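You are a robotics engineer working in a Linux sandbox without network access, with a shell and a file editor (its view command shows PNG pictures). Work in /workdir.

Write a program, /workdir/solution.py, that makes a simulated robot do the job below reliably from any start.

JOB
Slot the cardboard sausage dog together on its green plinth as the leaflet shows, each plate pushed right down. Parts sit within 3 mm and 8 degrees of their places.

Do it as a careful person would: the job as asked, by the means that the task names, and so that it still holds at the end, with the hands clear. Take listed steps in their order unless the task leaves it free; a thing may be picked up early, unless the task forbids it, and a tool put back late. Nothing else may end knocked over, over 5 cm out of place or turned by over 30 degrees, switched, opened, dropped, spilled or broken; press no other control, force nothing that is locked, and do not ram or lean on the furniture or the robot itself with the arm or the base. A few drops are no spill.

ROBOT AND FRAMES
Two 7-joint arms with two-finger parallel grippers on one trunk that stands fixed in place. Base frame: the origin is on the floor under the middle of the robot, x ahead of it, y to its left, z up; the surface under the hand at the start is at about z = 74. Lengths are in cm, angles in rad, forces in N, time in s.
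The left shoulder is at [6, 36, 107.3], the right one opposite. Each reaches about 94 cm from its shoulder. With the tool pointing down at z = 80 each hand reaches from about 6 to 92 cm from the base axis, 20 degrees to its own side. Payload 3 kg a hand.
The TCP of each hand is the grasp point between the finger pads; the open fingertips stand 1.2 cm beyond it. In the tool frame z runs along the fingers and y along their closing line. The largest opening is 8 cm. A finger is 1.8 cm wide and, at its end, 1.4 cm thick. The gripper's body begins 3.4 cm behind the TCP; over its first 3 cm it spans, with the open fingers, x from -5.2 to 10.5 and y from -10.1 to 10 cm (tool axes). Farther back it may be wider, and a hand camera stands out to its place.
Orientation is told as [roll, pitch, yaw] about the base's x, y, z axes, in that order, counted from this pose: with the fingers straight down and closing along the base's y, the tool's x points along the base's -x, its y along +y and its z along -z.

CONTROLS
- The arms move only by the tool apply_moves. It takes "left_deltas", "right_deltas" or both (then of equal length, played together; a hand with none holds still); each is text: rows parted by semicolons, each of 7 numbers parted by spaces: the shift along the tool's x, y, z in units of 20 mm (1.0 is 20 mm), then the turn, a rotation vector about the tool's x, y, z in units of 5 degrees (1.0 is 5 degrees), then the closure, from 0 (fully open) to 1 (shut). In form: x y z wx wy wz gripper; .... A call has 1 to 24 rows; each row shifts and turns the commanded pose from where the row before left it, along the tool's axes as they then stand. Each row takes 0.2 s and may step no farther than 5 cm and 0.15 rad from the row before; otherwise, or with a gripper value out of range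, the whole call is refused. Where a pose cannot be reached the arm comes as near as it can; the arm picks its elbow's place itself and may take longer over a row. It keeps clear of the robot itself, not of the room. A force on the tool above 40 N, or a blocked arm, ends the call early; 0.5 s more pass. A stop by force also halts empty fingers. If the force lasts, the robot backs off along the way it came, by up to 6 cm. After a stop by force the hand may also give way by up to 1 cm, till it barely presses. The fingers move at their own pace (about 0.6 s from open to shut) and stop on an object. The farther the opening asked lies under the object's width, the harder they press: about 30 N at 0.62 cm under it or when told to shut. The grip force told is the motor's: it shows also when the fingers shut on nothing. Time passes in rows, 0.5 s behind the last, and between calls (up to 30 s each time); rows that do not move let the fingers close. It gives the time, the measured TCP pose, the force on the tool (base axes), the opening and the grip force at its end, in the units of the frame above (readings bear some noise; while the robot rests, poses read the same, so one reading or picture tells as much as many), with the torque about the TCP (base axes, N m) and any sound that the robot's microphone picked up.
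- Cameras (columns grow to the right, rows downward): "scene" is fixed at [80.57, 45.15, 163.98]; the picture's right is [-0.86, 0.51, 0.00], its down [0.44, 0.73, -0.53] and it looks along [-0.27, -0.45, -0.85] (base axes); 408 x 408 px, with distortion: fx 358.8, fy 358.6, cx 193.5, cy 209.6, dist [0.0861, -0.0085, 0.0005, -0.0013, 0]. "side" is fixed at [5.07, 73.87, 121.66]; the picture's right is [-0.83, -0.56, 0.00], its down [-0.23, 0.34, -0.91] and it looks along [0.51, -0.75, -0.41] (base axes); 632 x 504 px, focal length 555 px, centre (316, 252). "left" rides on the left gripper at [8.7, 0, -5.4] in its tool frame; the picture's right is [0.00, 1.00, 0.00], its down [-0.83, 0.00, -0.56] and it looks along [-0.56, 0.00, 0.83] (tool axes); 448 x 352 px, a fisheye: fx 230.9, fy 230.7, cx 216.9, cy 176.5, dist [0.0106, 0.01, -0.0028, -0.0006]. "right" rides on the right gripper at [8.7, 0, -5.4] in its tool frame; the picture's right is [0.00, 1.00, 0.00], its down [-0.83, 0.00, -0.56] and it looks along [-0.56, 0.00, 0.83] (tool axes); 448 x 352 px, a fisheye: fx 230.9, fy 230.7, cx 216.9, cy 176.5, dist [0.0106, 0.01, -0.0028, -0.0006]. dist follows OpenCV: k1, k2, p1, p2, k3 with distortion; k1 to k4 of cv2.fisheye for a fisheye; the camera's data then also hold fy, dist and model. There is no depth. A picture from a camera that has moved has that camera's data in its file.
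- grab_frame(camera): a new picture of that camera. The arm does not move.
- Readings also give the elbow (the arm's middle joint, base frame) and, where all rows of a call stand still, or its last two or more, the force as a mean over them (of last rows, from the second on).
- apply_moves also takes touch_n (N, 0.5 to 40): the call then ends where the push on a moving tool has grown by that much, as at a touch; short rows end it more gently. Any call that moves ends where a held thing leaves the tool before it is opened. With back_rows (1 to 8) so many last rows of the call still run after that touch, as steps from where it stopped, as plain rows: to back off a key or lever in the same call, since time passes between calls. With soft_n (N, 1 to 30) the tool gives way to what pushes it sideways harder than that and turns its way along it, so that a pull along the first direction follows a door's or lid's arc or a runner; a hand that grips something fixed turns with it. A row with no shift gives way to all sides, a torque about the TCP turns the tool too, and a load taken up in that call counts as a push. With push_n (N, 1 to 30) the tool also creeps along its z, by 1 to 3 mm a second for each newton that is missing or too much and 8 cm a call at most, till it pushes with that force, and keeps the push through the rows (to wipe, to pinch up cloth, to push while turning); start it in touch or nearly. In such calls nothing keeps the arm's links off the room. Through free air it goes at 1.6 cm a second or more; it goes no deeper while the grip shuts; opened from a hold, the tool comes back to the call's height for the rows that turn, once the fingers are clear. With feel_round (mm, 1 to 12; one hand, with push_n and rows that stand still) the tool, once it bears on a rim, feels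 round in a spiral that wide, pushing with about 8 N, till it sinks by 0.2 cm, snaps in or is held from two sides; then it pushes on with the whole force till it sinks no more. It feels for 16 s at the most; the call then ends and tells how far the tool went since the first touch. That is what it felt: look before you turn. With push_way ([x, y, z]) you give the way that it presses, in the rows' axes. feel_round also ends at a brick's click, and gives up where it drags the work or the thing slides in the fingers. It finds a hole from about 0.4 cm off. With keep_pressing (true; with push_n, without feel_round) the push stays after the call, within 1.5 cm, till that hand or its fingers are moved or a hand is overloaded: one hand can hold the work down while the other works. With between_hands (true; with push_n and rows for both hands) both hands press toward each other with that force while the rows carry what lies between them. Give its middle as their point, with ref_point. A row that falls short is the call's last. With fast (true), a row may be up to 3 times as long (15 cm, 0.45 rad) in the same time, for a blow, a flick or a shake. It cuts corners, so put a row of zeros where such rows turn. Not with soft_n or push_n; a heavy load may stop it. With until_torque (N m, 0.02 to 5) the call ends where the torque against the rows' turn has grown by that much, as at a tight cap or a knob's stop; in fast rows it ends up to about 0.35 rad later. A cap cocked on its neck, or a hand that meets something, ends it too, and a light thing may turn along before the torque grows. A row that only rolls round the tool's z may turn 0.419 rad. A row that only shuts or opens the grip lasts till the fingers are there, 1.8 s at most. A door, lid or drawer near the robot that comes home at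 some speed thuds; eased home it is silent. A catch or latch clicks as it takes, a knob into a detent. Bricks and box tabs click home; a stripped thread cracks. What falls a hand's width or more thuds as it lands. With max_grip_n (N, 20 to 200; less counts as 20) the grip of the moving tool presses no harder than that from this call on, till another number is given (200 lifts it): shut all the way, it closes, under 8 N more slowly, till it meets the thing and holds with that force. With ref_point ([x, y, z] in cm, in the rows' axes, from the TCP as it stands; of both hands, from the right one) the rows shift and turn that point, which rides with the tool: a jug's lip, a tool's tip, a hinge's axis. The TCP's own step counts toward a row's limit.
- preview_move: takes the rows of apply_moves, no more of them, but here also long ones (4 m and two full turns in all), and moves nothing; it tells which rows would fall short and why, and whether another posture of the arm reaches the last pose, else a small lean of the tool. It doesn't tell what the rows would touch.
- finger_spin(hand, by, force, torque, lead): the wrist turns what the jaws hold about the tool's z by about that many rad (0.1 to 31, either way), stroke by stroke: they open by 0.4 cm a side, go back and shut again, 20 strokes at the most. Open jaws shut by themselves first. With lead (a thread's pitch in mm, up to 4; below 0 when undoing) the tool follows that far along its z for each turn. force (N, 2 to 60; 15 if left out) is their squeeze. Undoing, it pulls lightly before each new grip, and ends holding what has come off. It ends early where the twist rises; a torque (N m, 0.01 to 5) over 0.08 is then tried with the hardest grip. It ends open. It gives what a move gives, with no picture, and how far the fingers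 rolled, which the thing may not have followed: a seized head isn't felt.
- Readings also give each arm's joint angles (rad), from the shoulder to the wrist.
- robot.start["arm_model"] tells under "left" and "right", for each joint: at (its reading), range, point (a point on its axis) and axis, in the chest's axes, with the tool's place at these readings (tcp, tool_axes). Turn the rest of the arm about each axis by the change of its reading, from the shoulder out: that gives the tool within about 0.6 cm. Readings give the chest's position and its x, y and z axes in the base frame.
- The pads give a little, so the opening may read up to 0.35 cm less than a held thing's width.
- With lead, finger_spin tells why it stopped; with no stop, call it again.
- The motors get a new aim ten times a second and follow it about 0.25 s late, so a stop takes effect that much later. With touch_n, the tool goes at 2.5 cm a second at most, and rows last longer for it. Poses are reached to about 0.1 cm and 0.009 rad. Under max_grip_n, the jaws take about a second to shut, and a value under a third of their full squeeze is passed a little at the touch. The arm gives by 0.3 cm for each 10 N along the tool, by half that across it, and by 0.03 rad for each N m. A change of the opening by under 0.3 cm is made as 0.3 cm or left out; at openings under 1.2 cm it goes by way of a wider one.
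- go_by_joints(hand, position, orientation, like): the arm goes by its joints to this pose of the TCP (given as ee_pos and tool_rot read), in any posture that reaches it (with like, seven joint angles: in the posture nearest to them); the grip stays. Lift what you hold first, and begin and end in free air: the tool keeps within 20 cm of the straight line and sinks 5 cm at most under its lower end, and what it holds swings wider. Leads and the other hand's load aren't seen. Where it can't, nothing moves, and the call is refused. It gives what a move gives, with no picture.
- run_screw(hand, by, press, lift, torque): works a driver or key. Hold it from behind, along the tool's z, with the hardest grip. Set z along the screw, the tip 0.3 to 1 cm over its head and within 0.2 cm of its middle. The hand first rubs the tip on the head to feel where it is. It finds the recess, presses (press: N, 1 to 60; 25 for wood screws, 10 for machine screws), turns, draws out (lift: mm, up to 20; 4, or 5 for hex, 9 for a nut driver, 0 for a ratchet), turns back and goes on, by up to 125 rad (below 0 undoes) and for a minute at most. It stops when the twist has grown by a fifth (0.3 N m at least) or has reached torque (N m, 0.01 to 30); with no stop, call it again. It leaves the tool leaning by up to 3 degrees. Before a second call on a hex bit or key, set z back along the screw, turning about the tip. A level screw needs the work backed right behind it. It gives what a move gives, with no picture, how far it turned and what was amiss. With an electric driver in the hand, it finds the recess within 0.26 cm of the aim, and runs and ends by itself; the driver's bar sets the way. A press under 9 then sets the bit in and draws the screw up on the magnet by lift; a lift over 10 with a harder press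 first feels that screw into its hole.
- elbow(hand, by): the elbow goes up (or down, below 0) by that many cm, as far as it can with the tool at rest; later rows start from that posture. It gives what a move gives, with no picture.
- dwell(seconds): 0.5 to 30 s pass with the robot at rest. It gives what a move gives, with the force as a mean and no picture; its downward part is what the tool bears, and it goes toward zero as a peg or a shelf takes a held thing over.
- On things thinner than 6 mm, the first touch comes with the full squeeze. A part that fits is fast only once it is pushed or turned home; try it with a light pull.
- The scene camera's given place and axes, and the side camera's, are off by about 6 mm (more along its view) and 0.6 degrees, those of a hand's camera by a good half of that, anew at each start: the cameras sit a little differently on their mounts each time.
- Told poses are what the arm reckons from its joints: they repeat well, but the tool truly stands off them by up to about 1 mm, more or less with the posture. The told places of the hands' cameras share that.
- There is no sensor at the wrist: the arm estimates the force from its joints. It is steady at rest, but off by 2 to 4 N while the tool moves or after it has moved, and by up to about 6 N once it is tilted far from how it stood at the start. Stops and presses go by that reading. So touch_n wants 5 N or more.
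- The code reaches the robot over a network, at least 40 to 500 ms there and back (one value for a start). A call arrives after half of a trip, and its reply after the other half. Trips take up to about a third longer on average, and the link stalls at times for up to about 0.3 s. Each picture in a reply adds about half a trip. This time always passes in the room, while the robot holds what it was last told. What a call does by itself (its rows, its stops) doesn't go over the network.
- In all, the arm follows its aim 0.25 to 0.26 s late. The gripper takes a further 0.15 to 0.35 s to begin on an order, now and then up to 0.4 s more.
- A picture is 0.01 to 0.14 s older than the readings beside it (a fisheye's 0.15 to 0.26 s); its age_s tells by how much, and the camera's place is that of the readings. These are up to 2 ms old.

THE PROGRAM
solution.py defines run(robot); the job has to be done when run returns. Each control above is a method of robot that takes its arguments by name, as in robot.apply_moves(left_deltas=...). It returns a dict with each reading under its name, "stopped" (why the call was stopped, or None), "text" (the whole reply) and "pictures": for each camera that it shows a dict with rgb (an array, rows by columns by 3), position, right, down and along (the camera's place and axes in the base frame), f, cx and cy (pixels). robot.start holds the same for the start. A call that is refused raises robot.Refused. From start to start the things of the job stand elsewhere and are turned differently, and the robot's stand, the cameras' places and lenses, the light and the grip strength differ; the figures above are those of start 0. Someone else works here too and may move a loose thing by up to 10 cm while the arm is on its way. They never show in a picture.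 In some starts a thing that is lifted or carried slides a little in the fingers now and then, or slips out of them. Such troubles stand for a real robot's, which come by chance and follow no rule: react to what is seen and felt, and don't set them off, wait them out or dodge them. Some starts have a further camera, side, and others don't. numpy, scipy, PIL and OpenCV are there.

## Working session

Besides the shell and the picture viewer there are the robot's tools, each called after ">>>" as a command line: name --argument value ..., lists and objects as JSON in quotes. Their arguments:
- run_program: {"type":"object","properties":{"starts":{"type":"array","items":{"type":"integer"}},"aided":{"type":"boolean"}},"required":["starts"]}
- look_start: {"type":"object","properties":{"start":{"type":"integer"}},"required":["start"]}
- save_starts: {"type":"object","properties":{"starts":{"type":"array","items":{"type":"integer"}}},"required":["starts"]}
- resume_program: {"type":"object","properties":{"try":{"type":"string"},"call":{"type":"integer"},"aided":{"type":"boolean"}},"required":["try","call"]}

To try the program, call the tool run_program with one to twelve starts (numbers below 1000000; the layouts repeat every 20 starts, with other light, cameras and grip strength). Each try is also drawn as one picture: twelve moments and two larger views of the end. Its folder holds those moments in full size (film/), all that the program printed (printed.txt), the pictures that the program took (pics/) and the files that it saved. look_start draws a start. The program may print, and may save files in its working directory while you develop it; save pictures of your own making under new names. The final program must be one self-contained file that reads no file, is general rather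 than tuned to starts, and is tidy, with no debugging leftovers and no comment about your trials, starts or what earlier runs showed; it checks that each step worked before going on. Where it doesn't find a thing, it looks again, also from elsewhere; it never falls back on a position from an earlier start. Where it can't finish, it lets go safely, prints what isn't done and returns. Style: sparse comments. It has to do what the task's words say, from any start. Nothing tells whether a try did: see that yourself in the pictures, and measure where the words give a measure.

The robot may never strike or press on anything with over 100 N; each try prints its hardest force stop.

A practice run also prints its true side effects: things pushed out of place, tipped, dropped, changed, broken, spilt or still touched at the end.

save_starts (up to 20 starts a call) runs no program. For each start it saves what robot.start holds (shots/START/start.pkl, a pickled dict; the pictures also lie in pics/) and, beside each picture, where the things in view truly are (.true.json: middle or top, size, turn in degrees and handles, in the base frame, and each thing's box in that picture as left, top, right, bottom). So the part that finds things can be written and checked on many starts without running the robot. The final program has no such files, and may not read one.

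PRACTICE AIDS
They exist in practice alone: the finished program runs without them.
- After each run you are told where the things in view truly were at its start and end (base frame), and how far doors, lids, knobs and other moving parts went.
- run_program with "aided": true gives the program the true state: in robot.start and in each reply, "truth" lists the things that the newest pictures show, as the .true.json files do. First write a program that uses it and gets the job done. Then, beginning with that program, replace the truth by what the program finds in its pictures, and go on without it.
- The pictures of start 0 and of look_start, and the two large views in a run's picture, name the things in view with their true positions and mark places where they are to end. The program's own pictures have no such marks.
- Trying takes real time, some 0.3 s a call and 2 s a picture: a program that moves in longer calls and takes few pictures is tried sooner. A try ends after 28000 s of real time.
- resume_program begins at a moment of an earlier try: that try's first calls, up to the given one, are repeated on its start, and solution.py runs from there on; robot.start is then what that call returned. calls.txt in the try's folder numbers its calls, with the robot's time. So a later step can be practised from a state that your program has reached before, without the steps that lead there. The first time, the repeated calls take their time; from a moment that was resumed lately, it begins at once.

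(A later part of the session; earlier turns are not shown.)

>>> run_program --starts '[407,414,318,405,503,400,404,406,410,412]' --aided true

```text
start 407: the program ran to its end; ended at 326 s after 202 calls; force stops 0; side effects: none; picture: runs/046_start407/film.png
truly, at the start (base frame, cm): green plinth middle [60.8, 9.2, 75.3], turned -92.0 degrees; body plate middle [45.9, 12.0, 79.8], turned -92.0 degrees; leg plate middle [67.9, 44.4, 79.4], turned -92.0 degrees; leg plate middle [65.4, -13.6, 79.4], turned -92.0 degrees; red rib middle [60.1, 35.9, 78.2], turned -92.0 degrees; yellow rib middle [52.7, 36.2, 77.9], turned -92.0 degrees; red rib middle [57.7, -22.1, 78.2], turned -92.0 degrees; yellow rib middle [50.3, -21.7, 77.9], turned -92.0 degrees; blue rib middle [43.3, -12.6, 77.7], turned -92.0 degrees; yellow rib middle [42.9, -21.4, 77.9], turned -92.0 degrees; blue rib middle [50.7, -13.0, 77.7], turned -92.0 degrees; green collar middle [60.5, 44.7, 78.4], turned -92.0 degrees; head plate middle [67.5, 35.6, 77.7], turned -92.0 degrees; muzzle plate middle [45.3, 36.5, 77.0], turned -92.0 degrees; nose plate middle [45.7, 45.3, 76.5], turned -92.0 degrees; ear plate middle [53.1, 45.0, 78.2], turned -92.0 degrees
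truly, at the end (base frame, cm): green plinth middle [62.9, 10.1, 75.3], turned -116.0 degrees; body plate middle [64.3, 12.8, 83.4], turned -116.0 degrees; leg plate middle [67.2, 18.7, 79.4], turned -26.0 degrees; leg plate middle [58.7, 1.5, 79.4], turned 154.0 degrees; red rib middle [66.1, 16.5, 81.0], turned -26.0 degrees; yellow rib middle [65.1, 14.4, 81.0], turned -26.0 degrees; red rib middle [57.7, -22.1, 78.2], turned -92.0 degrees; yellow rib middle [50.3, -21.7, 77.9], turned -92.0 degrees; blue rib middle [43.3, -12.6, 77.7], turned -92.0 degrees; yellow rib middle [42.9, -21.4, 77.9], turned -92.0 degrees; blue rib middle [50.7, -13.0, 77.7], turned -92.0 degrees; green collar middle [60.5, 44.7, 78.4], turned -92.0 degrees; head plate middle [67.5, 35.6, 77.7], turned -92.0 degrees; muzzle plate middle [45.3, 36.5, 77.0], turned -92.0 degrees; nose plate middle [45.7, 45.3, 76.5], turned -92.0 degrees; ear plate middle [53.1, 45.0, 78.2], turned -92.0 degrees
Enough('until') 5 202 326 drops 0

start 414: the program ran to its end; ended at 387 s after 239 calls; force stops 0; side effects: none; picture: runs/046_start414/film.png
truly, at the start (base frame, cm): green plinth middle [67.4, 8.5, 75.3], turned -87.0 degrees; body plate middle [51.1, 8.0, 79.8], turned -89.0 degrees; leg plate middle [71.1, 41.7, 79.4], turned -89.0 degrees; leg plate middle [72.2, -16.3, 79.4], turned -89.0 degrees; red rib middle [63.9, 32.8, 78.2], turned -89.0 degrees; yellow rib middle [56.5, 32.6, 77.9], turned -89.0 degrees; red rib middle [65.0, -25.2, 78.2], turned -89.0 degrees; yellow rib middle [57.6, -25.4, 77.9], turned -89.0 degrees; blue rib middle [50.0, -16.7, 77.7], turned -89.0 degrees; yellow rib middle [50.2, -25.5, 77.9], turned -89.0 degrees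; blue rib middle [57.4, -16.6, 77.7], turned -89.0 degrees; green collar middle [63.7, 41.6, 78.4], turned -89.0 degrees; head plate middle [71.3, 32.9, 77.7], turned -89.0 degrees; muzzle plate middle [49.1, 32.5, 77.0], turned -89.0 degrees; nose plate middle [48.9, 41.3, 76.5], turned -89.0 degrees; ear plate middle [56.3, 41.4, 78.2], turned -89.0 degrees
truly, at the end (base frame, cm): green plinth middle [63.7, 4.9, 75.3], turned -87.0 degrees; body plate middle [63.6, 8.0, 83.4], turned -87.0 degrees; leg plate middle [63.2, 14.5, 79.4], turned 3.0 degrees; leg plate middle [64.3, -4.7, 79.4], turned -177.0 degrees; red rib middle [63.4, 12.1, 81.0], turned 3.0 degrees; yellow rib middle [63.5, 9.7, 81.0], turned 3.0 degrees; red rib middle [65.0, -25.2, 78.2], turned -89.0 degrees; yellow rib middle [57.6, -25.4, 77.9], turned -89.0 degrees; blue rib middle [50.1, -16.7, 77.7], turned -89.0 degrees; yellow rib middle [50.2, -25.5, 77.9], turned -89.0 degrees; blue rib middle [57.5, -16.6, 77.7], turned -89.0 degrees; green collar middle [63.7, 41.5, 78.4], turned -89.0 degrees; head plate middle [71.3, 32.9, 77.7], turned -89.0 degrees; muzzle plate middle [49.1, 32.5, 77.0], turned -89.0 degrees; nose plate middle [48.9, 41.3, 76.5], turned -89.0 degrees; ear plate middle [56.3, 41.4, 78.2], turned -89.0 degrees
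Enough('until') 5 239 387 drops 0

start 318: the program ran to its end; ended at 340 s after 185 calls; force stops 0; side effects: none; picture: runs/046_start318/film.png
truly, at the start (base frame, cm): green plinth middle [71.2, 11.9, 75.3], turned -106.0 degrees; body plate middle [58.1, 11.4, 79.8], turned -92.0 degrees; leg plate middle [79.8, 44.0, 79.4], turned -92.0 degrees; leg plate middle [77.9, -14.0, 79.4], turned -92.0 degrees; red rib middle [72.1, 35.4, 78.2], turned -92.0 degrees; yellow rib middle [64.7, 35.7, 77.9], turned -92.0 degrees; red rib middle [70.2, -22.5, 78.2], turned -92.0 degrees; yellow rib middle [62.8, -22.3, 77.9], turned -92.0 degrees; blue rib middle [55.7, -13.2, 77.7], turned -92.0 degrees; yellow rib middle [55.4, -22.0, 77.9], turned -92.0 degrees; blue rib middle [63.1, -13.5, 77.7], turned -92.0 degrees; green collar middle [72.4, 44.2, 78.4], turned -92.0 degrees; head plate middle [79.5, 35.2, 77.7], turned -92.0 degrees; muzzle plate middle [57.3, 35.9, 77.0], turned -92.0 degrees; nose plate middle [57.6, 44.7, 76.5], turned -92.0 degrees; ear plate middle [65.0, 44.5, 78.2], turned -92.0 degrees
truly, at the end (base frame, cm): green plinth middle [74.6, 6.8, 75.3], turned -106.0 degrees; body plate middle [75.5, 9.8, 83.4], turned -106.0 degrees; leg plate middle [77.3, 16.0, 79.4], turned -16.0 degrees; leg plate middle [71.9, -2.4, 79.4], turned 164.0 degrees; red rib middle [76.6, 13.7, 81.0], turned -16.0 degrees; yellow rib middle [76.0, 11.4, 81.0], turned -16.0 degrees; red rib middle [70.2, -22.5, 78.2], turned -92.0 degrees; yellow rib middle [62.8, -22.3, 77.9], turned -92.0 degrees; blue rib middle [55.7, -13.2, 77.7], turned -92.0 degrees; yellow rib middle [55.4, -22.0, 77.9], turned -92.0 degrees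; blue rib middle [63.1, -13.5, 77.7], turned -92.0 degrees; green collar middle [72.4, 44.2, 78.4], turned -92.0 degrees; head plate middle [79.5, 35.2, 77.7], turned -92.0 degrees; muzzle plate middle [57.3, 35.9, 77.0], turned -92.0 degrees; nose plate middle [57.6, 44.7, 76.5], turned -92.0 degrees; ear plate middle [65.0, 44.4, 78.2], turned -92.0 degrees
Enough('until') 5 185 340 drops 0

start 405: the program ran to its end; ended at 569 s after 283 calls; force stops 0; side effects: none; picture: runs/046_start405/film.png
truly, at the start (base frame, cm): green plinth middle [70.6, 5.3, 75.3], turned -89.0 degrees; body plate middle [55.5, 7.2, 79.8], turned -89.0 degrees; leg plate middle [75.5, 40.8, 79.4], turned -89.0 degrees; leg plate middle [76.6, -17.2, 79.4], turned -89.0 degrees; red rib middle [68.3, 31.9, 78.2], turned -89.0 degrees; yellow rib middle [60.9, 31.8, 77.9], turned -89.0 degrees; red rib middle [69.3, -26.1, 78.2], turned -89.0 degrees; yellow rib middle [61.9, -26.2, 77.9], turned -89.0 degrees; blue rib middle [54.4, -17.6, 77.7], turned -89.0 degrees; yellow rib middle [54.5, -26.4, 77.9], turned -89.0 degrees; blue rib middle [61.8, -17.4, 77.7], turned -89.0 degrees; green collar middle [68.1, 40.7, 78.4], turned -89.0 degrees; head plate middle [75.7, 32.0, 77.7], turned -89.0 degrees; muzzle plate middle [53.5, 31.6, 77.0], turned -89.0 degrees; nose plate middle [53.3, 40.4, 76.5], turned -89.0 degrees; ear plate middle [60.7, 40.6, 78.2], turned -89.0 degrees
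truly, at the end (base frame, cm): green plinth middle [70.5, 4.2, 75.3], turned -88.0 degrees; body plate middle [70.4, 7.3, 83.4], turned -89.0 degrees; leg plate middle [70.3, 13.8, 79.4], turned 1.0 degrees; leg plate middle [70.8, -5.4, 79.4], turned -179.0 degrees; red rib middle [70.3, 11.4, 81.0], turned 2.0 degrees; yellow rib middle [70.4, 9.0, 81.0], turned 2.0 degrees; red rib middle [69.3, -26.1, 78.2], turned -89.0 degrees; yellow rib middle [61.9, -26.2, 77.9], turned -89.0 degrees; blue rib middle [54.4, -17.6, 77.7], turned -89.0 degrees; yellow rib middle [54.5, -26.4, 77.9], turned -89.0 degrees; blue rib middle [61.8, -17.4, 77.7], turned -89.0 degrees; green collar middle [68.1, 40.7, 78.4], turned -89.0 degrees; head plate middle [75.7, 32.0, 77.7], turned -89.0 degrees; muzzle plate middle [53.5, 31.6, 77.0], turned -89.0 degrees; nose plate middle [53.3, 40.4, 76.5], turned -89.0 degrees; ear plate middle [60.7, 40.6, 78.2], turned -89.0 degrees
Enough('until') 5 283 569 drops 0

start 503: the program ran to its end; ended at 386 s after 211 calls; force stops 0; side effects: none; picture: runs/046_start503/film.png
truly, at the start (base frame, cm): green plinth middle [63.6, 6.9, 75.3], turned -91.0 degrees; body plate middle [48.7, 9.4, 79.8], turned -91.0 degrees; leg plate middle [70.1, 42.2, 79.4], turned -91.0 degrees; leg plate middle [68.7, -15.8, 79.4], turned -91.0 degrees; red rib middle [62.4, 33.6, 78.2], turned -91.0 degrees; yellow rib middle [55.0, 33.7, 77.9], turned -91.0 degrees; red rib middle [61.1, -24.4, 78.2], turned -91.0 degrees; yellow rib middle [53.7, -24.2, 77.9], turned -91.0 degrees; blue rib middle [46.5, -15.3, 77.7], turned -91.0 degrees; yellow rib middle [46.3, -24.1, 77.9], turned -91.0 degrees; blue rib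 middle [53.9, -15.4, 77.7], turned -91.0 degrees; green collar middle [62.7, 42.4, 78.4], turned -91.0 degrees; head plate middle [69.8, 33.4, 77.7], turned -91.0 degrees; muzzle plate middle [47.6, 33.9, 77.0], turned -91.0 degrees; nose plate middle [47.9, 42.7, 76.5], turned -91.0 degrees; ear plate middle [55.3, 42.5, 78.2], turned -91.0 degrees
truly, at the end (base frame, cm): green plinth middle [63.4, 5.9, 75.3], turned -91.0 degrees; body plate middle [63.4, 9.0, 83.4], turned -91.0 degrees; leg plate middle [63.5, 15.5, 79.4], turned -1.0 degrees; leg plate middle [63.2, -3.7, 79.4], turned 179.0 degrees; red rib middle [63.5, 13.1, 81.0], turned -1.0 degrees; yellow rib middle [63.4, 10.7, 81.0], turned -1.0 degrees; red rib middle [61.1, -24.4, 78.2], turned -91.0 degrees; yellow rib middle [53.7, -24.2, 77.9], turned -91.0 degrees; blue rib middle [46.5, -15.3, 77.7], turned -91.0 degrees; yellow rib middle [46.3, -24.1, 77.9], turned -91.0 degrees; blue rib middle [53.9, -15.4, 77.7], turned -91.0 degrees; green collar middle [62.7, 42.3, 78.4], turned -91.0 degrees; head plate middle [69.9, 33.3, 77.7], turned -92.0 degrees; muzzle plate middle [47.7, 33.9, 77.0], turned -92.0 degrees; nose plate middle [47.9, 42.7, 76.5], turned -91.0 degrees; ear plate middle [55.3, 42.5, 78.2], turned -91.0 degrees
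Enough('until') 5 211 386 drops 0

start 400: the program ran to its end; ended at 811 s after 418 calls; force stops 0; side effects: none; picture: runs/046_start400/film.png
truly, at the start (base frame, cm): green plinth middle [64.2, 1.5, 75.3], turned -90.0 degrees; body plate middle [49.2, 3.5, 79.8], turned -90.0 degrees; leg plate middle [69.6, 36.9, 79.4], turned -90.0 degrees; leg plate middle [69.9, -21.1, 79.4], turned -90.0 degrees; red rib middle [62.3, 28.1, 78.2], turned -90.0 degrees; yellow rib middle [54.9, 28.0, 77.9], turned -90.0 degrees; red rib middle [62.5, -29.9, 78.2], turned -90.0 degrees; yellow rib middle [55.1, -30.0, 77.9], turned -90.0 degrees; blue rib middle [47.7, -21.2, 77.7], turned -90.0 degrees; yellow rib middle [47.7, -30.0, 77.9], turned -90.0 degrees; blue rib middle [55.1, -21.2, 77.7], turned -90.0 degrees; green collar middle [62.2, 36.9, 78.4], turned -90.0 degrees; head plate middle [69.7, 28.1, 77.7], turned -90.0 degrees; muzzle plate middle [47.5, 28.0, 77.0], turned -90.0 degrees; nose plate middle [47.4, 36.8, 76.5], turned -90.0 degrees; ear plate middle [54.8, 36.8, 78.2], turned -90.0 degrees
truly, at the end (base frame, cm): green plinth middle [64.1, 0.2, 75.3], turned -88.0 degrees; body plate middle [63.9, 3.3, 83.4], turned -88.0 degrees; leg plate middle [63.7, 9.8, 79.4], turned 2.0 degrees; leg plate middle [64.4, -9.4, 79.4], turned -178.0 degrees; red rib middle [63.8, 7.5, 81.0], turned 2.0 degrees; yellow rib middle [63.9, 5.0, 81.0], turned 2.0 degrees; red rib middle [64.0, 2.6, 81.0], turned 1.0 degrees; yellow rib middle [55.2, -30.0, 77.9], turned -90.0 degrees; blue rib middle [47.7, -21.2, 77.7], turned -90.0 degrees; yellow rib middle [47.8, -30.0, 77.9], turned -90.0 degrees; blue rib middle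 [55.1, -21.2, 77.7], turned -90.0 degrees; green collar middle [62.3, 36.8, 78.4], turned -90.0 degrees; head plate middle [69.7, 28.0, 77.7], turned -90.0 degrees; muzzle plate middle [47.5, 28.0, 77.0], turned -90.0 degrees; nose plate middle [47.5, 36.8, 76.5], turned -90.0 degrees; ear plate middle [54.9, 36.8, 78.2], turned -90.0 degrees
Enough('until') 6 418 811 drops 0

start 404: the program ran to its end; ended at 683 s after 291 calls; force stops 0; side effects: none; picture: runs/046_start404/film.png
truly, at the start (base frame, cm): green plinth middle [61.5, 7.3, 75.3], turned 80.0 degrees; body plate middle [47.2, 4.4, 79.8], turned -91.0 degrees; leg plate middle [68.2, 37.4, 79.4], turned -91.0 degrees; leg plate middle [67.5, -20.6, 79.4], turned -91.0 degrees; red rib middle [60.7, 28.7, 78.2], turned -91.0 degrees; yellow rib middle [53.3, 28.8, 77.9], turned -91.0 degrees; red rib middle [60.0, -29.3, 78.2], turned -91.0 degrees; yellow rib middle [52.6, -29.2, 77.9], turned -91.0 degrees; blue rib middle [45.3, -20.3, 77.7], turned -91.0 degrees; yellow rib middle [45.2, -29.1, 77.9], turned -91.0 degrees; blue rib middle [52.7, -20.4, 77.7], turned -91.0 degrees; green collar middle [60.8, 37.5, 78.4], turned -91.0 degrees; head plate middle [68.1, 28.6, 77.7], turned -91.0 degrees; muzzle plate middle [45.9, 28.9, 77.0], turned -91.0 degrees; nose plate middle [46.0, 37.7, 76.5], turned -91.0 degrees; ear plate middle [53.4, 37.6, 78.2], turned -91.0 degrees
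truly, at the end (base frame, cm): green plinth middle [61.5, -2.3, 75.3], turned 48.0 degrees; body plate middle [63.6, 0.0, 83.4], turned -132.0 degrees; leg plate middle [67.9, 4.8, 79.4], turned -42.0 degrees; leg plate middle [55.2, -9.5, 79.4], turned 138.0 degrees; red rib middle [66.3, 3.0, 81.0], turned -41.0 degrees; yellow rib middle [64.7, 1.2, 81.0], turned -41.0 degrees; red rib middle [60.3, -4.4, 76.2], turned -61.0 degrees; yellow rib middle [52.6, -29.2, 77.9], turned -91.0 degrees; blue rib middle [45.3, -20.3, 77.7], turned -91.0 degrees; yellow rib middle [45.2, -29.1, 77.9], turned -91.0 degrees; blue rib middle [52.7, -20.4, 77.7], turned -91.0 degrees; green collar middle [60.8, 37.5, 78.4], turned -91.0 degrees; head plate middle [68.1, 28.6, 77.7], turned -91.0 degrees; muzzle plate middle [45.9, 28.9, 77.0], turned -91.0 degrees; nose plate middle [46.0, 37.7, 76.5], turned -91.0 degrees; ear plate middle [53.4, 37.6, 78.2], turned -91.0 degrees
Enough('stuck') 5 291 683 drops 0

start 406: the program ran to its end; ended at 795 s after 335 calls; force stops 0; side effects: none; picture: runs/046_start406/film.png
truly, at the start (base frame, cm): green plinth middle [61.0, -4.3, 75.3], turned -52.0 degrees; body plate middle [45.7, 0.4, 79.8], turned -88.0 degrees; leg plate middle [64.8, 34.6, 79.4], turned -88.0 degrees; leg plate middle [67.3, -23.4, 79.4], turned -88.0 degrees; red rib middle [57.8, 25.5, 78.2], turned -88.0 degrees; yellow rib middle [50.4, 25.2, 77.9], turned -88.0 degrees; red rib middle [60.3, -32.5, 78.2], turned -88.0 degrees; yellow rib middle [52.9, -32.8, 77.9], turned -88.0 degrees; blue rib middle [45.1, -24.3, 77.7], turned -88.0 degrees; yellow rib middle [45.5, -33.1, 77.9], turned -88.0 degrees; blue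 rib middle [52.5, -24.0, 77.7], turned -88.0 degrees; green collar middle [57.5, 34.3, 78.4], turned -88.0 degrees; head plate middle [65.2, 25.8, 77.7], turned -88.0 degrees; muzzle plate middle [43.0, 24.9, 77.0], turned -88.0 degrees; nose plate middle [42.7, 33.6, 76.5], turned -88.0 degrees; ear plate middle [50.1, 34.0, 78.2], turned -88.0 degrees
truly, at the end (base frame, cm): green plinth middle [58.7, 1.5, 75.3], turned -55.0 degrees; body plate middle [57.0, 4.0, 83.4], turned -55.0 degrees; leg plate middle [53.2, 9.4, 79.4], turned 35.0 degrees; leg plate middle [64.2, -6.4, 79.4], turned -145.0 degrees; red rib middle [54.6, 7.4, 81.0], turned 36.0 degrees; yellow rib middle [50.5, 25.2, 77.9], turned -88.0 degrees; red rib middle [57.8, 2.9, 76.2], turned -10.0 degrees; yellow rib middle [52.9, -32.8, 77.9], turned -88.0 degrees; blue rib middle [45.2, -24.3, 77.7], turned -88.0 degrees; yellow rib middle [56.0, 5.4, 81.0], turned -145.0 degrees; blue rib middle [52.5, -24.0, 77.7], turned -88.0 degrees; green collar middle [57.5, 34.3, 78.4], turned -88.0 degrees; head plate middle [65.3, 25.8, 77.7], turned -88.0 degrees; muzzle plate middle [43.1, 24.9, 77.0], turned -88.0 degrees; nose plate middle [42.7, 33.7, 76.5], turned -88.0 degrees; ear plate middle [50.1, 34.0, 78.2], turned -88.0 degrees
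Enough('stuck') 5 335 795 drops 0

start 410: the program ran to its end; ended at 497 s after 280 calls; force stops 1, the hardest at 40 N; side effects: none; picture: runs/046_start410/film.png
truly, at the start (base frame, cm): green plinth middle [69.3, -1.3, 75.3], turned -103.0 degrees; body plate middle [52.8, 3.2, 79.8], turned -85.0 degrees; leg plate middle [70.2, 38.2, 79.4], turned -85.0 degrees; leg plate middle [75.6, -19.5, 79.4], turned -85.0 degrees; red rib middle [63.6, 28.8, 78.2], turned -85.0 degrees; yellow rib middle [56.3, 28.1, 77.9], turned -85.0 degrees; red rib middle [69.0, -28.9, 78.2], turned -85.0 degrees; yellow rib middle [61.6, -29.6, 77.9], turned -85.0 degrees; blue rib middle [53.4, -21.6, 77.7], turned -85.0 degrees; yellow rib middle [54.3, -30.3, 77.9], turned -85.0 degrees; blue rib middle [60.8, -20.9, 77.7], turned -85.0 degrees; green collar middle [62.8, 37.6, 78.4], turned -85.0 degrees; head plate middle [71.0, 29.5, 77.7], turned -85.0 degrees; muzzle plate middle [48.9, 27.4, 77.0], turned -85.0 degrees; nose plate middle [48.1, 36.2, 76.5], turned -85.0 degrees; ear plate middle [55.4, 36.9, 78.2], turned -85.0 degrees
truly, at the end (base frame, cm): green plinth middle [69.2, 0.4, 75.3], turned -103.0 degrees; body plate middle [69.8, 3.5, 83.4], turned -103.0 degrees; leg plate middle [71.3, 9.8, 79.4], turned -13.0 degrees; leg plate middle [66.9, -8.9, 79.4], turned 167.0 degrees; red rib middle [70.7, 7.5, 81.0], turned -13.0 degrees; yellow rib middle [70.2, 5.1, 81.0], turned -13.0 degrees; red rib middle [69.6, 2.8, 81.0], turned 167.0 degrees; yellow rib middle [61.6, -29.6, 77.9], turned -85.0 degrees; blue rib middle [53.4, -21.6, 77.7], turned -85.0 degrees; yellow rib middle [54.3, -30.3, 77.9], turned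 -85.0 degrees; blue rib middle [60.8, -20.9, 77.7], turned -85.0 degrees; green collar middle [62.9, 37.5, 78.4], turned -85.0 degrees; head plate middle [71.0, 29.4, 77.7], turned -85.0 degrees; muzzle plate middle [48.9, 27.4, 77.0], turned -85.0 degrees; nose plate middle [48.1, 36.2, 76.5], turned -85.0 degrees; ear plate middle [55.5, 36.9, 78.2], turned -85.0 degrees
Enough('until') 6 280 497 drops 0

start 412: the program ran to its end; ended at 723 s after 361 calls; force stops 1, the hardest at 40 N; side effects: none; picture: runs/046_start412/film.png
truly, at the start (base frame, cm): green plinth middle [64.8, 9.7, 75.3], turned -80.0 degrees; body plate middle [51.4, 10.9, 79.8], turned -90.0 degrees; leg plate middle [71.7, 44.4, 79.4], turned -90.0 degrees; leg plate middle [72.2, -13.6, 79.4], turned -90.0 degrees; red rib middle [64.4, 35.5, 78.2], turned -90.0 degrees; yellow rib middle [57.0, 35.5, 77.9], turned -90.0 degrees; red rib middle [64.9, -22.5, 78.2], turned -90.0 degrees; yellow rib middle [57.5, -22.5, 77.9], turned -90.0 degrees; blue rib middle [50.0, -13.8, 77.7], turned -90.0 degrees; yellow rib middle [50.1, -22.6, 77.9], turned -90.0 degrees; blue rib middle [57.4, -13.7, 77.7], turned -90.0 degrees; green collar middle [64.3, 44.3, 78.4], turned -90.0 degrees; head plate middle [71.8, 35.6, 77.7], turned -90.0 degrees; muzzle plate middle [49.6, 35.4, 77.0], turned -90.0 degrees; nose plate middle [49.5, 44.2, 76.5], turned -90.0 degrees; ear plate middle [56.9, 44.3, 78.2], turned -90.0 degrees
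truly, at the end (base frame, cm): green plinth middle [65.4, 8.4, 75.3], turned -81.0 degrees; body plate middle [64.9, 11.4, 83.4], turned -82.0 degrees; leg plate middle [63.9, 17.9, 79.4], turned 9.0 degrees; leg plate middle [66.8, -1.1, 79.4], turned -171.0 degrees; red rib middle [64.3, 15.4, 81.0], turned 9.0 degrees; yellow rib middle [64.7, 13.1, 81.0], turned 9.0 degrees; red rib middle [65.0, 10.7, 81.0], turned -171.0 degrees; yellow rib middle [57.6, -22.6, 77.9], turned -90.0 degrees; blue rib middle [50.1, -13.8, 77.7], turned -90.0 degrees; yellow rib middle [50.2, -22.6, 77.9], turned -90.0 degrees; blue rib middle [57.5, -13.8, 77.7], turned -90.0 degrees; green collar middle [64.4, 44.3, 78.4], turned -90.0 degrees; head plate middle [71.9, 35.5, 77.7], turned -90.0 degrees; muzzle plate middle [49.6, 35.4, 77.0], turned -90.0 degrees; nose plate middle [49.6, 44.2, 76.5], turned -90.0 degrees; ear plate middle [57.0, 44.3, 78.2], turned -90.0 degrees
Enough('until') 6 361 722 drops 0
```

```bash
cd /workdir; for k in 407 414 318 405 503; do echo == $k; grep "plinth now\|true-est plinth\|room\|SETBACK\|cal \|BUG\|parts\|follow" runs/046_start$k/log.txt | cut -c1-150 | head -22; done
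```

```text
== 407
[18 22s] cal 0.04 [-1.71 -0.47 -0.56  0.01 -0.06 -0.11] [57.3   3.36 75.53]
[19 26s] SETBACK the plinth is not where it was seen None
[37 47s] cal 0.4 [-0.27 -0.13 -0.1   0.01  0.   -0.  ] [58.49  9.36 76.13]
[38 50s] SETBACK the plinth is not where it was seen None
[56 71s] cal 0.99 [-0.29  0.04  0.05 -0.   -0.    0.  ] [60.82  9.26 75.94]
[71 91s] cal 1.0 [ 0.2   0.2   0.69  0.   -0.    0.  ] [60.83  9.21 76.02]
[72 95s] 16 parts []
[98 146s]   true-est plinth [-0.13 -0.07  0.11] dyaw 0.4 tilt 0
[98 146s] plinth now [12.27  6.58  1.31]
[98 146s] room -3.7 -5.27 -7.25 -24.0 5.68
[105 162s]   true-est plinth [-0.08 -0.03  0.1 ] dyaw -0.0 tilt 0
== 414
[18 22s] cal 0.01 [ 0.22  0.71  1.66  0.    0.02 -0.08] [61.7  17.4  78.34]
[19 25s] SETBACK the plinth is not where it was seen None
[37 47s] cal 0.15 [ 0.94  1.26  3.59  0.    0.08 -0.01] [65.46  7.71 76.2 ]
[38 51s] SETBACK the plinth is not where it was seen None
[56 72s] cal 0.18 [-1.77  0.74  2.72  0.04 -0.05 -0.  ] [67.04  7.7  77.22]
[57 76s] SETBACK the plinth is not where it was seen None
[75 98s] cal 0.29 [  1.1  -97.71 147.43   0.01   0.02   0.03] [ 68.23   9.73 -99.82]
[76 102s] SETBACK the plinth is not where it was seen None
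[94 124s] cal 0.83 [-0.04  0.07 -0.54  0.01 -0.01  0.  ] [67.45  8.55 75.99]
[109 146s] cal 0.97 [ 0.22 -0.14 -0.04  0.01  0.    0.  ] [67.5   8.61 76.  ]
[110 150s] 16 parts []
[136 204s]   true-est plinth [-0.03  0.06  0.11] dyaw 0.5 tilt 0
[136 204s] plinth now [-1.01 -6.38  1.3 ]
[136 204s] room 2.58 4.01 3.0 0.0 5.71
[142 218s]   true-est plinth [-0.01  0.01  0.1 ] dyaw 0.8 tilt 0
== 318
[18 23s] cal 0.98 [ 0.24 -0.13 -0.69  0.01 -0.   -0.01] [71.25 11.96 76.  ]
[33 45s] cal 0.98 [-0.17  0.22 -0.49  0.    0.    0.  ] [71.29 11.95 75.96]
[34 50s] 16 parts []
[45 76s] SETBACK the plinth is not where it stood [76.12 15.54 74.96]
[55 94s]    follow plinth [0.09 0.06 0.92] [-6.1  -4.97  0.03] [  0.01   0.08 -17.15]
[55 94s]    follow holder [0.87 0.83] [ 0.01 -0.07  0.04] [-0.05  0.12  0.16]
[86 156s]   true-est plinth [-0.04  0.03  0.07] dyaw -0.4 tilt 0
[86 156s] plinth now [10.6  -4.99  1.36]
[86 156s] room 4.71 -3.6 1.25 0.0 5.94
[95 173s]   true-est plinth [-0.01 -0.    0.06] dyaw 0.0 tilt 0
== 405
[18 24s] cal 1.0 [-0.13 -0.05  0.23  0.01 -0.    0.  ] [70.51  5.37 75.91]
[33 47s] cal 0.99 [-0.02  0.35 -0.42  0.01 -0.   -0.  ] [70.6   5.3  75.96]
[34 51s] 16 parts []
[38 62s] SETBACK the leg plate is not where it stood [80.69 44.89 74.96]
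[48 79s]    follow rack [0.08 0.05] [ 0.01  0.07 -0.  ] [ 0.01 -0.01  0.95]
[118 265s] room 4.76 0.0 -1.0 0.0 5.76
[176 377s] SETBACK the body plate met nothing to stand on [50.81  8.97 76.29]
[186 394s]    follow plinth [0.73 0.7 ] [-0.09 -0.15 -0.04] [-0.06  0.02  0.52]
[186 394s]    follow holder [0.04 0.02 0.89] [5.35 3.3  0.01] [ 0.01  0.04 -5.44]
== 503
[18 23s] cal 1.0 [ 0.04 -0.08 -0.64 -0.   -0.   -0.  ] [63.58  6.93 75.98]
[33 45s] cal 0.98 [-0.18 -0.33  0.3  -0.    0.    0.  ] [63.59  6.97 75.99]
[34 49s] 16 parts []
[44 74s] SETBACK the plinth is not where it stood
[54 93s]    follow plinth [0.06 0.05 0.93] [ 9.58 -1.73 -0.02] [-0.01  0.01  0.1 ]
[54 93s]    follow holder [0.8  0.77] [0.06 0.05 0.01] [0.04 0.14 0.34]
[54 93s]    follow rack [0.73 0.7 ] [ 0.08  0.01 -0.02] [ 0.06 -0.04 -0.26]
[79 140s] room 4.87 0.0 -1.0 0.0 5.87
[109 194s] SETBACK the plinth is not where it stood [68.36 -7.69 74.95]
[119 212s]    follow plinth [0.01 0.02 0.8 ] [-3.98 -5.11  0.01] [ 0.   -0.01  0.05]
[119 212s]    follow holder [0.77 0.74] [-0.1  -0.08  0.01] [ 0.02  0.1  -0.07]
[119 212s]    follow rack [0.62 0.56] [-0.09 -0.13 -0.  ] [-0.03  0.04 -0.32]
```

```bash
cd /workdir; for k in 410 412 404 406; do echo == $k; grep  "grip \|SETBACK\|nudge\|step aside\|rescue\|shut \|BUG\|options" runs/046_start$k/log.txt | head -26 | cut -c1-170; done
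```

```text
== 410
[175 285s] SETBACK no red rib is to be had None
[190 316s] rescue right red rib 0.78 [66.23 -1.63 76.27] [-0.24 -0.97 -0.01] [-0.01  0.01 -1.  ]
[190 316s]    options 8 ways 16
[191 316s]   grip right red rib edges [65.89 -1.44 77.52] [ 0.77 -0.19 -0.61] 2.89 7.8 [-3.  0.  0.]
[198 333s]   shut 6.33
[224 402s] rescue left red rib 0.84 [49.08 16.51 74.76] [ 0.5  -0.87  0.  ] [-0.01 -0.    1.  ]
[224 402s]    options 909 ways 48
[225 402s]   grip left red rib sides [49.17 16.56 75.78] [ 0.  0. -1.] -1.05 7.2 [0. 0. 0.]
[234 415s]   shut 5.73
== 412
[161 278s] SETBACK no red rib is to be had None
[176 309s] rescue left red rib 0.88 [65.84  7.65 76.38] [ 0.19 -0.98 -0.02] [ 0.14  0.04 -0.99]
[176 309s]    options 0 ways 7
[176 309s] step aside -19.1 -0.95 [-3.  9.  0.] 45.0
[197 353s] rescue left red rib 0.85 [62.89 16.85 76.22] [ 0.81 -0.59 -0.01] [-0.02 -0.01 -1.  ]
[197 353s]    options 0 ways 12
[198 353s] nudge left red rib drag [62.89 16.85 76.22] [0. 5. 0.] [63.08 19.41 77.99] [-0.4  -0.69 -0.61] 1.05
[203 380s]   nudged True -0.4 [-0.02  0.12 -0.42] None [-0.7 -0.6 -0.4]
[219 418s] rescue left red rib 0.94 [62.84 16.99 76.23] [ 0.81 -0.59  0.  ] [-0.01 -0.01  1.  ]
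[219 418s]    options 0 ways 13
[220 418s] nudge left red rib drag [62.84 16.99 76.23] [2.5  4.33 0.  ] [63.98 18.96 78.06] [-0.34 -0.59 -0.73] 1.05
[225 440s]   nudged True -0.43 [-0.1  -0.04 -0.45] None [-1.3 -0.1  0.5]
[241 479s] rescue left red rib 0.88 [65.04 20.17 75.98] [ 0.83 -0.56 -0.02] [0.29 0.4  0.87]
[241 479s]    options 40 ways 26
[242 479s]   grip left red rib edges [65.58 21.12 76.84] [-0.11 -0.13 -0.99] 4.12 7.8 [0. 0. 0.]
[246 491s]   shut 6.3
[310 624s] rescue left red rib 0.89 [56.23 34.73 76.21] [ 0.84 -0.54  0.02] [ 0.02 -0.   -1.  ]
[310 624s]    options 54 ways 34
[311 624s]   grip left red rib sides [56.18 34.64 77.22] [ 0.  0. -1.] -0.57 7.2 [0. 0. 0.]
[320 636s]   shut 6.22
== 404
[174 309s] SETBACK no red rib is to be had None
[189 342s] rescue left red rib 0.86 [62.78  0.55 76.14] [-0.45 -0.89 -0.01] [ 0.02  0.01 -1.  ]
[189 342s]    options 0 ways 18
[189 342s] step aside -14.56 -0.6 [ 0. -6.  0.] -15.0
[214 394s] rescue right red rib 0.91 [62.51 -5.23 76.2 ] [-0.68 -0.74 -0.01] [ 0.    0.01 -1.  ]
[214 394s]    options 2 ways 17
[215 394s]   grip right red rib edges [63.19 -5.71 77.49] [-0.5   0.46 -0.73] -0.74 7.8 [ 0.75 -1.3   0.  ]
[223 414s] SETBACK the fingers missed the red rib [64.67 -2.87 76.24]
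[239 452s] rescue right red rib 0.84 [59.95 -3.82 76.25] [-0.89 -0.46 -0.01] [ 0.02  0.   -1.  ]
[239 452s]    options 0 ways 10
[240 452s] nudge right red rib  [59.95 -3.82 76.25] [ 1.06 -1.06  0.  ] [56.08  0.05 77.56] [ 0.56 -0.56 -0.61] 2.36
[245 492s]   nudged False 0 [-0.04  0.01  0.18] None [-1.6 -0.6  3.9]
[261 530s] rescue right red rib 0.85 [60.32 -4.18 76.28] [-0.88 -0.48 -0.03] [-0.04  0.    1.  ]
[261 530s]    options 0 ways 10
[262 530s] nudge right red rib  [60.32 -4.18 76.28] [-0.39 -1.45  0.  ] [59.46  1.58 77.56] [ 0.56 -0.56 -0.61] 2.36
[267 574s]   nudged True -0.02 [-0.04 -0.03  0.05] None [-0.6  0.9  2.2]
[283 611s] rescue right red rib 0.84 [60.32 -4.4  76.26] [-0.88 -0.48 -0.02] [-0.02 -0.01  1.  ]
[283 611s]    options 0 ways 10
[283 611s] SETBACK no red rib is to be had None
[287 647s] rescue right red rib 0.83 [60.33 -4.37 76.26] [-0.88 -0.48 -0.02] [-0.02 -0.01  1.  ]
[287 647s]    options 0 ways 10
[287 647s] SETBACK no red rib is to be had None
[291 683s] rescue right red rib 0.82 [60.32 -4.38 76.28] [-0.88 -0.48 -0.03] [-0.03  0.    1.  ]
[291 683s]    options 0 ways 10
[291 683s] SETBACK no red rib is to be had None
== 406
[168 296s] SETBACK no red rib is to be had None
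[184 330s] rescue right red rib 0.8 [57.63 -4.46 76.22] [-0.64  0.77 -0.01] [-0.   -0.01 -1.  ]
[184 330s]    options 15 ways 12
[186 333s]   grip left red rib edges [57.05 -5.07 77.51] [ 0.53  0.43 -0.73] 3.83 7.8 [-4.33 -2.5   0.  ]
[194 354s] SETBACK the fingers missed the red rib [59.66 -6.93 76.25]
[195 356s] SETBACK the left arm was stopped: left hand out of reach, approached as far as the arm can: row 11 (row 11: the arm wo None
[203 371s] rescue right red rib 0.11 [57.1  -4.56 76.79] [-0.69  0.71 -0.16] [ 0.11 -0.12 -0.99]
[203 371s] SETBACK the red rib is not where it lay [57.63 -4.46 76.22]
[218 403s] rescue right red rib 0.69 [59.68 -2.11 76.66] [0.01 0.99 0.16] [-0.07 -0.16  0.98]
[218 403s]    options 0 ways 9
[218 403s] step aside -10.61 -0.67 [-3.  6.  0.] 0.0
[244 457s] rescue left red rib 0.8 [57.69  3.51 76.39] [0.14 0.99 0.04] [-0.02 -0.04  1.  ]
[244 457s]    options 0 ways 8
[245 457s] nudge left red rib drag [57.69  3.51 76.39] [-2.12 -2.12  0.  ] [55.81  1.64 78.16] [ 0.56  0.56 -0.61] 3.93
[250 495s]   nudged False 0 [ 0.14 -0.    0.17] None [ 0.2 -0.7  0.1]
[266 531s] rescue left red rib 0.72 [57.79  3.4  76.29] [0.08 0.99 0.1 ] [ 0.15  0.09 -0.98]
[266 531s]    options 0 ways 3
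[267 531s] nudge left red rib  [57.79  3.4  76.29] [-0. -3.  0.] [59.99  8.56 77.63] [-0.59 -0.34 -0.73] 0.52
[272 573s]   nudged False 0 [0.18 1.13 0.07] stopped in row 8 (left hand): the force on the tool changed by as much as was asked; the commanded pose now lies on the row's
[288 611s] rescue left red rib 0.67 [57.59  2.73 76.25] [0.1  0.99 0.07] [-0.05 -0.06  1.  ]
[288 611s]    options 0 ways 8
[290 644s] nudge right red rib  [57.59  2.73 76.25] [0.  1.5 0. ] [55.27 -2.7  77.58] [ 0.69  0.4  -0.61] 3.67
[295 662s]   nudged True -0.15 [-0.04 -0.   -0.03] None [-1.4 -1.4  4.4]
[313 711s] rescue left red rib 0.76 [57.82  3.37 76.31] [0.11 0.99 0.08] [ 0.12  0.07 -0.99]
[313 711s]    options 0 ways 4
[314 711s] nudge left red rib  [57.82  3.37 76.31] [ 0.39 -1.45  0.  ] [58.68  9.12 77.58] [-0.56 -0.56 -0.61] 0.79
```

```bash
cd /workdir; grep -h " cal " runs/0[234]*/log.txt | awk '{print $4}' | sort | uniq -c | head -20; sed -n '/^class Camera/,/^class View/p' src/b_vision.py; for k in 410 412; do echo == $k; grep -n "down \|shut \|nudged\|slid \|touch \|lay flat\|handed\|SOUND\|resync" runs/046_start$k/log.txt | cut -c1-200; grep -v "apply_moves$\|grab_frame$" runs/046_start$k/calls.txt | head; done
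```

```text
      1 0.01
      1 0.04
      1 0.11
      1 0.15
      1 0.18
      1 0.29
      1 0.4
      1 0.68
      1 0.83
      1 0.86
      1 0.89
      1 0.94
      3 0.95
      2 0.96
     10 0.97
     31 0.98
     55 0.99
     22 1.0
class Camera:
    """What is known of a hand's camera: its told place, how it sits off that, and the mat's colour in it."""

    def __init__(self, picture, tool):
        self.place = carry(inv(tool), picture['position'])
        self.mount = np.zeros(6)
        self.mat = None


class View:
== 410
66:[197 331s]   down 0.03 None
67:[198 333s]   shut 6.33
68:[202 344s] lay flat [49.16 16.33 74.59] [ 0.49  0.28 -0.83] 3.67 5.07
84:[233 413s]   down -0.08 None
85:[234 415s]   shut 5.73
86:[241 434s]   handed 0.39 5.73 [-0.8  2.1  2.5] [-1.9 -1.   0.8]
88:[248 450s]   touch 0.06
47 68.5 s preview_move
191 317.2 s preview_move
202 346.8 s preview_move
210 371.4 s go_by_joints
225 403.2 s preview_move
== 412
65:[181 326s]   slid [ 2.8 -3.8  1.8] 0.38
72:[203 380s]   nudged True -0.4 [-0.02  0.12 -0.42] None [-0.7 -0.6 -0.4]
85:[225 440s]   nudged True -0.43 [-0.1  -0.04 -0.45] None [-1.3 -0.1  0.5]
94:[240 479s]    resync left [-0.05 -0.08  0.24]
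99:[245 489s]   down 0.67 None
100:[246 491s]   shut 6.3
101:[249 499s] lay flat [56.38 34.86 75.96] [ 0.  0. -1.] 4.19 1.41
109:[271 553s]   slid [ 0.6  3.5 -0.3] 0.38
113:[293 596s]   slid [-0.4  0.3  1.3] 0.4
121:[319 635s]   down 0.01 None
122:[320 636s]   shut 6.22
123:[328 657s]   handed 0.38 5.69 [ 0.1 -2.   2.7] [ 2.2 -0.1  1.7]
127:[336 679s]   touch -0.03
45 65.7 s preview_move
198 365.1 s preview_move
220 427.8 s preview_move
242 480.2 s preview_move
249 502.7 s preview_move
311 625.6 s preview_move
334 673.0 s go_by_joints
```

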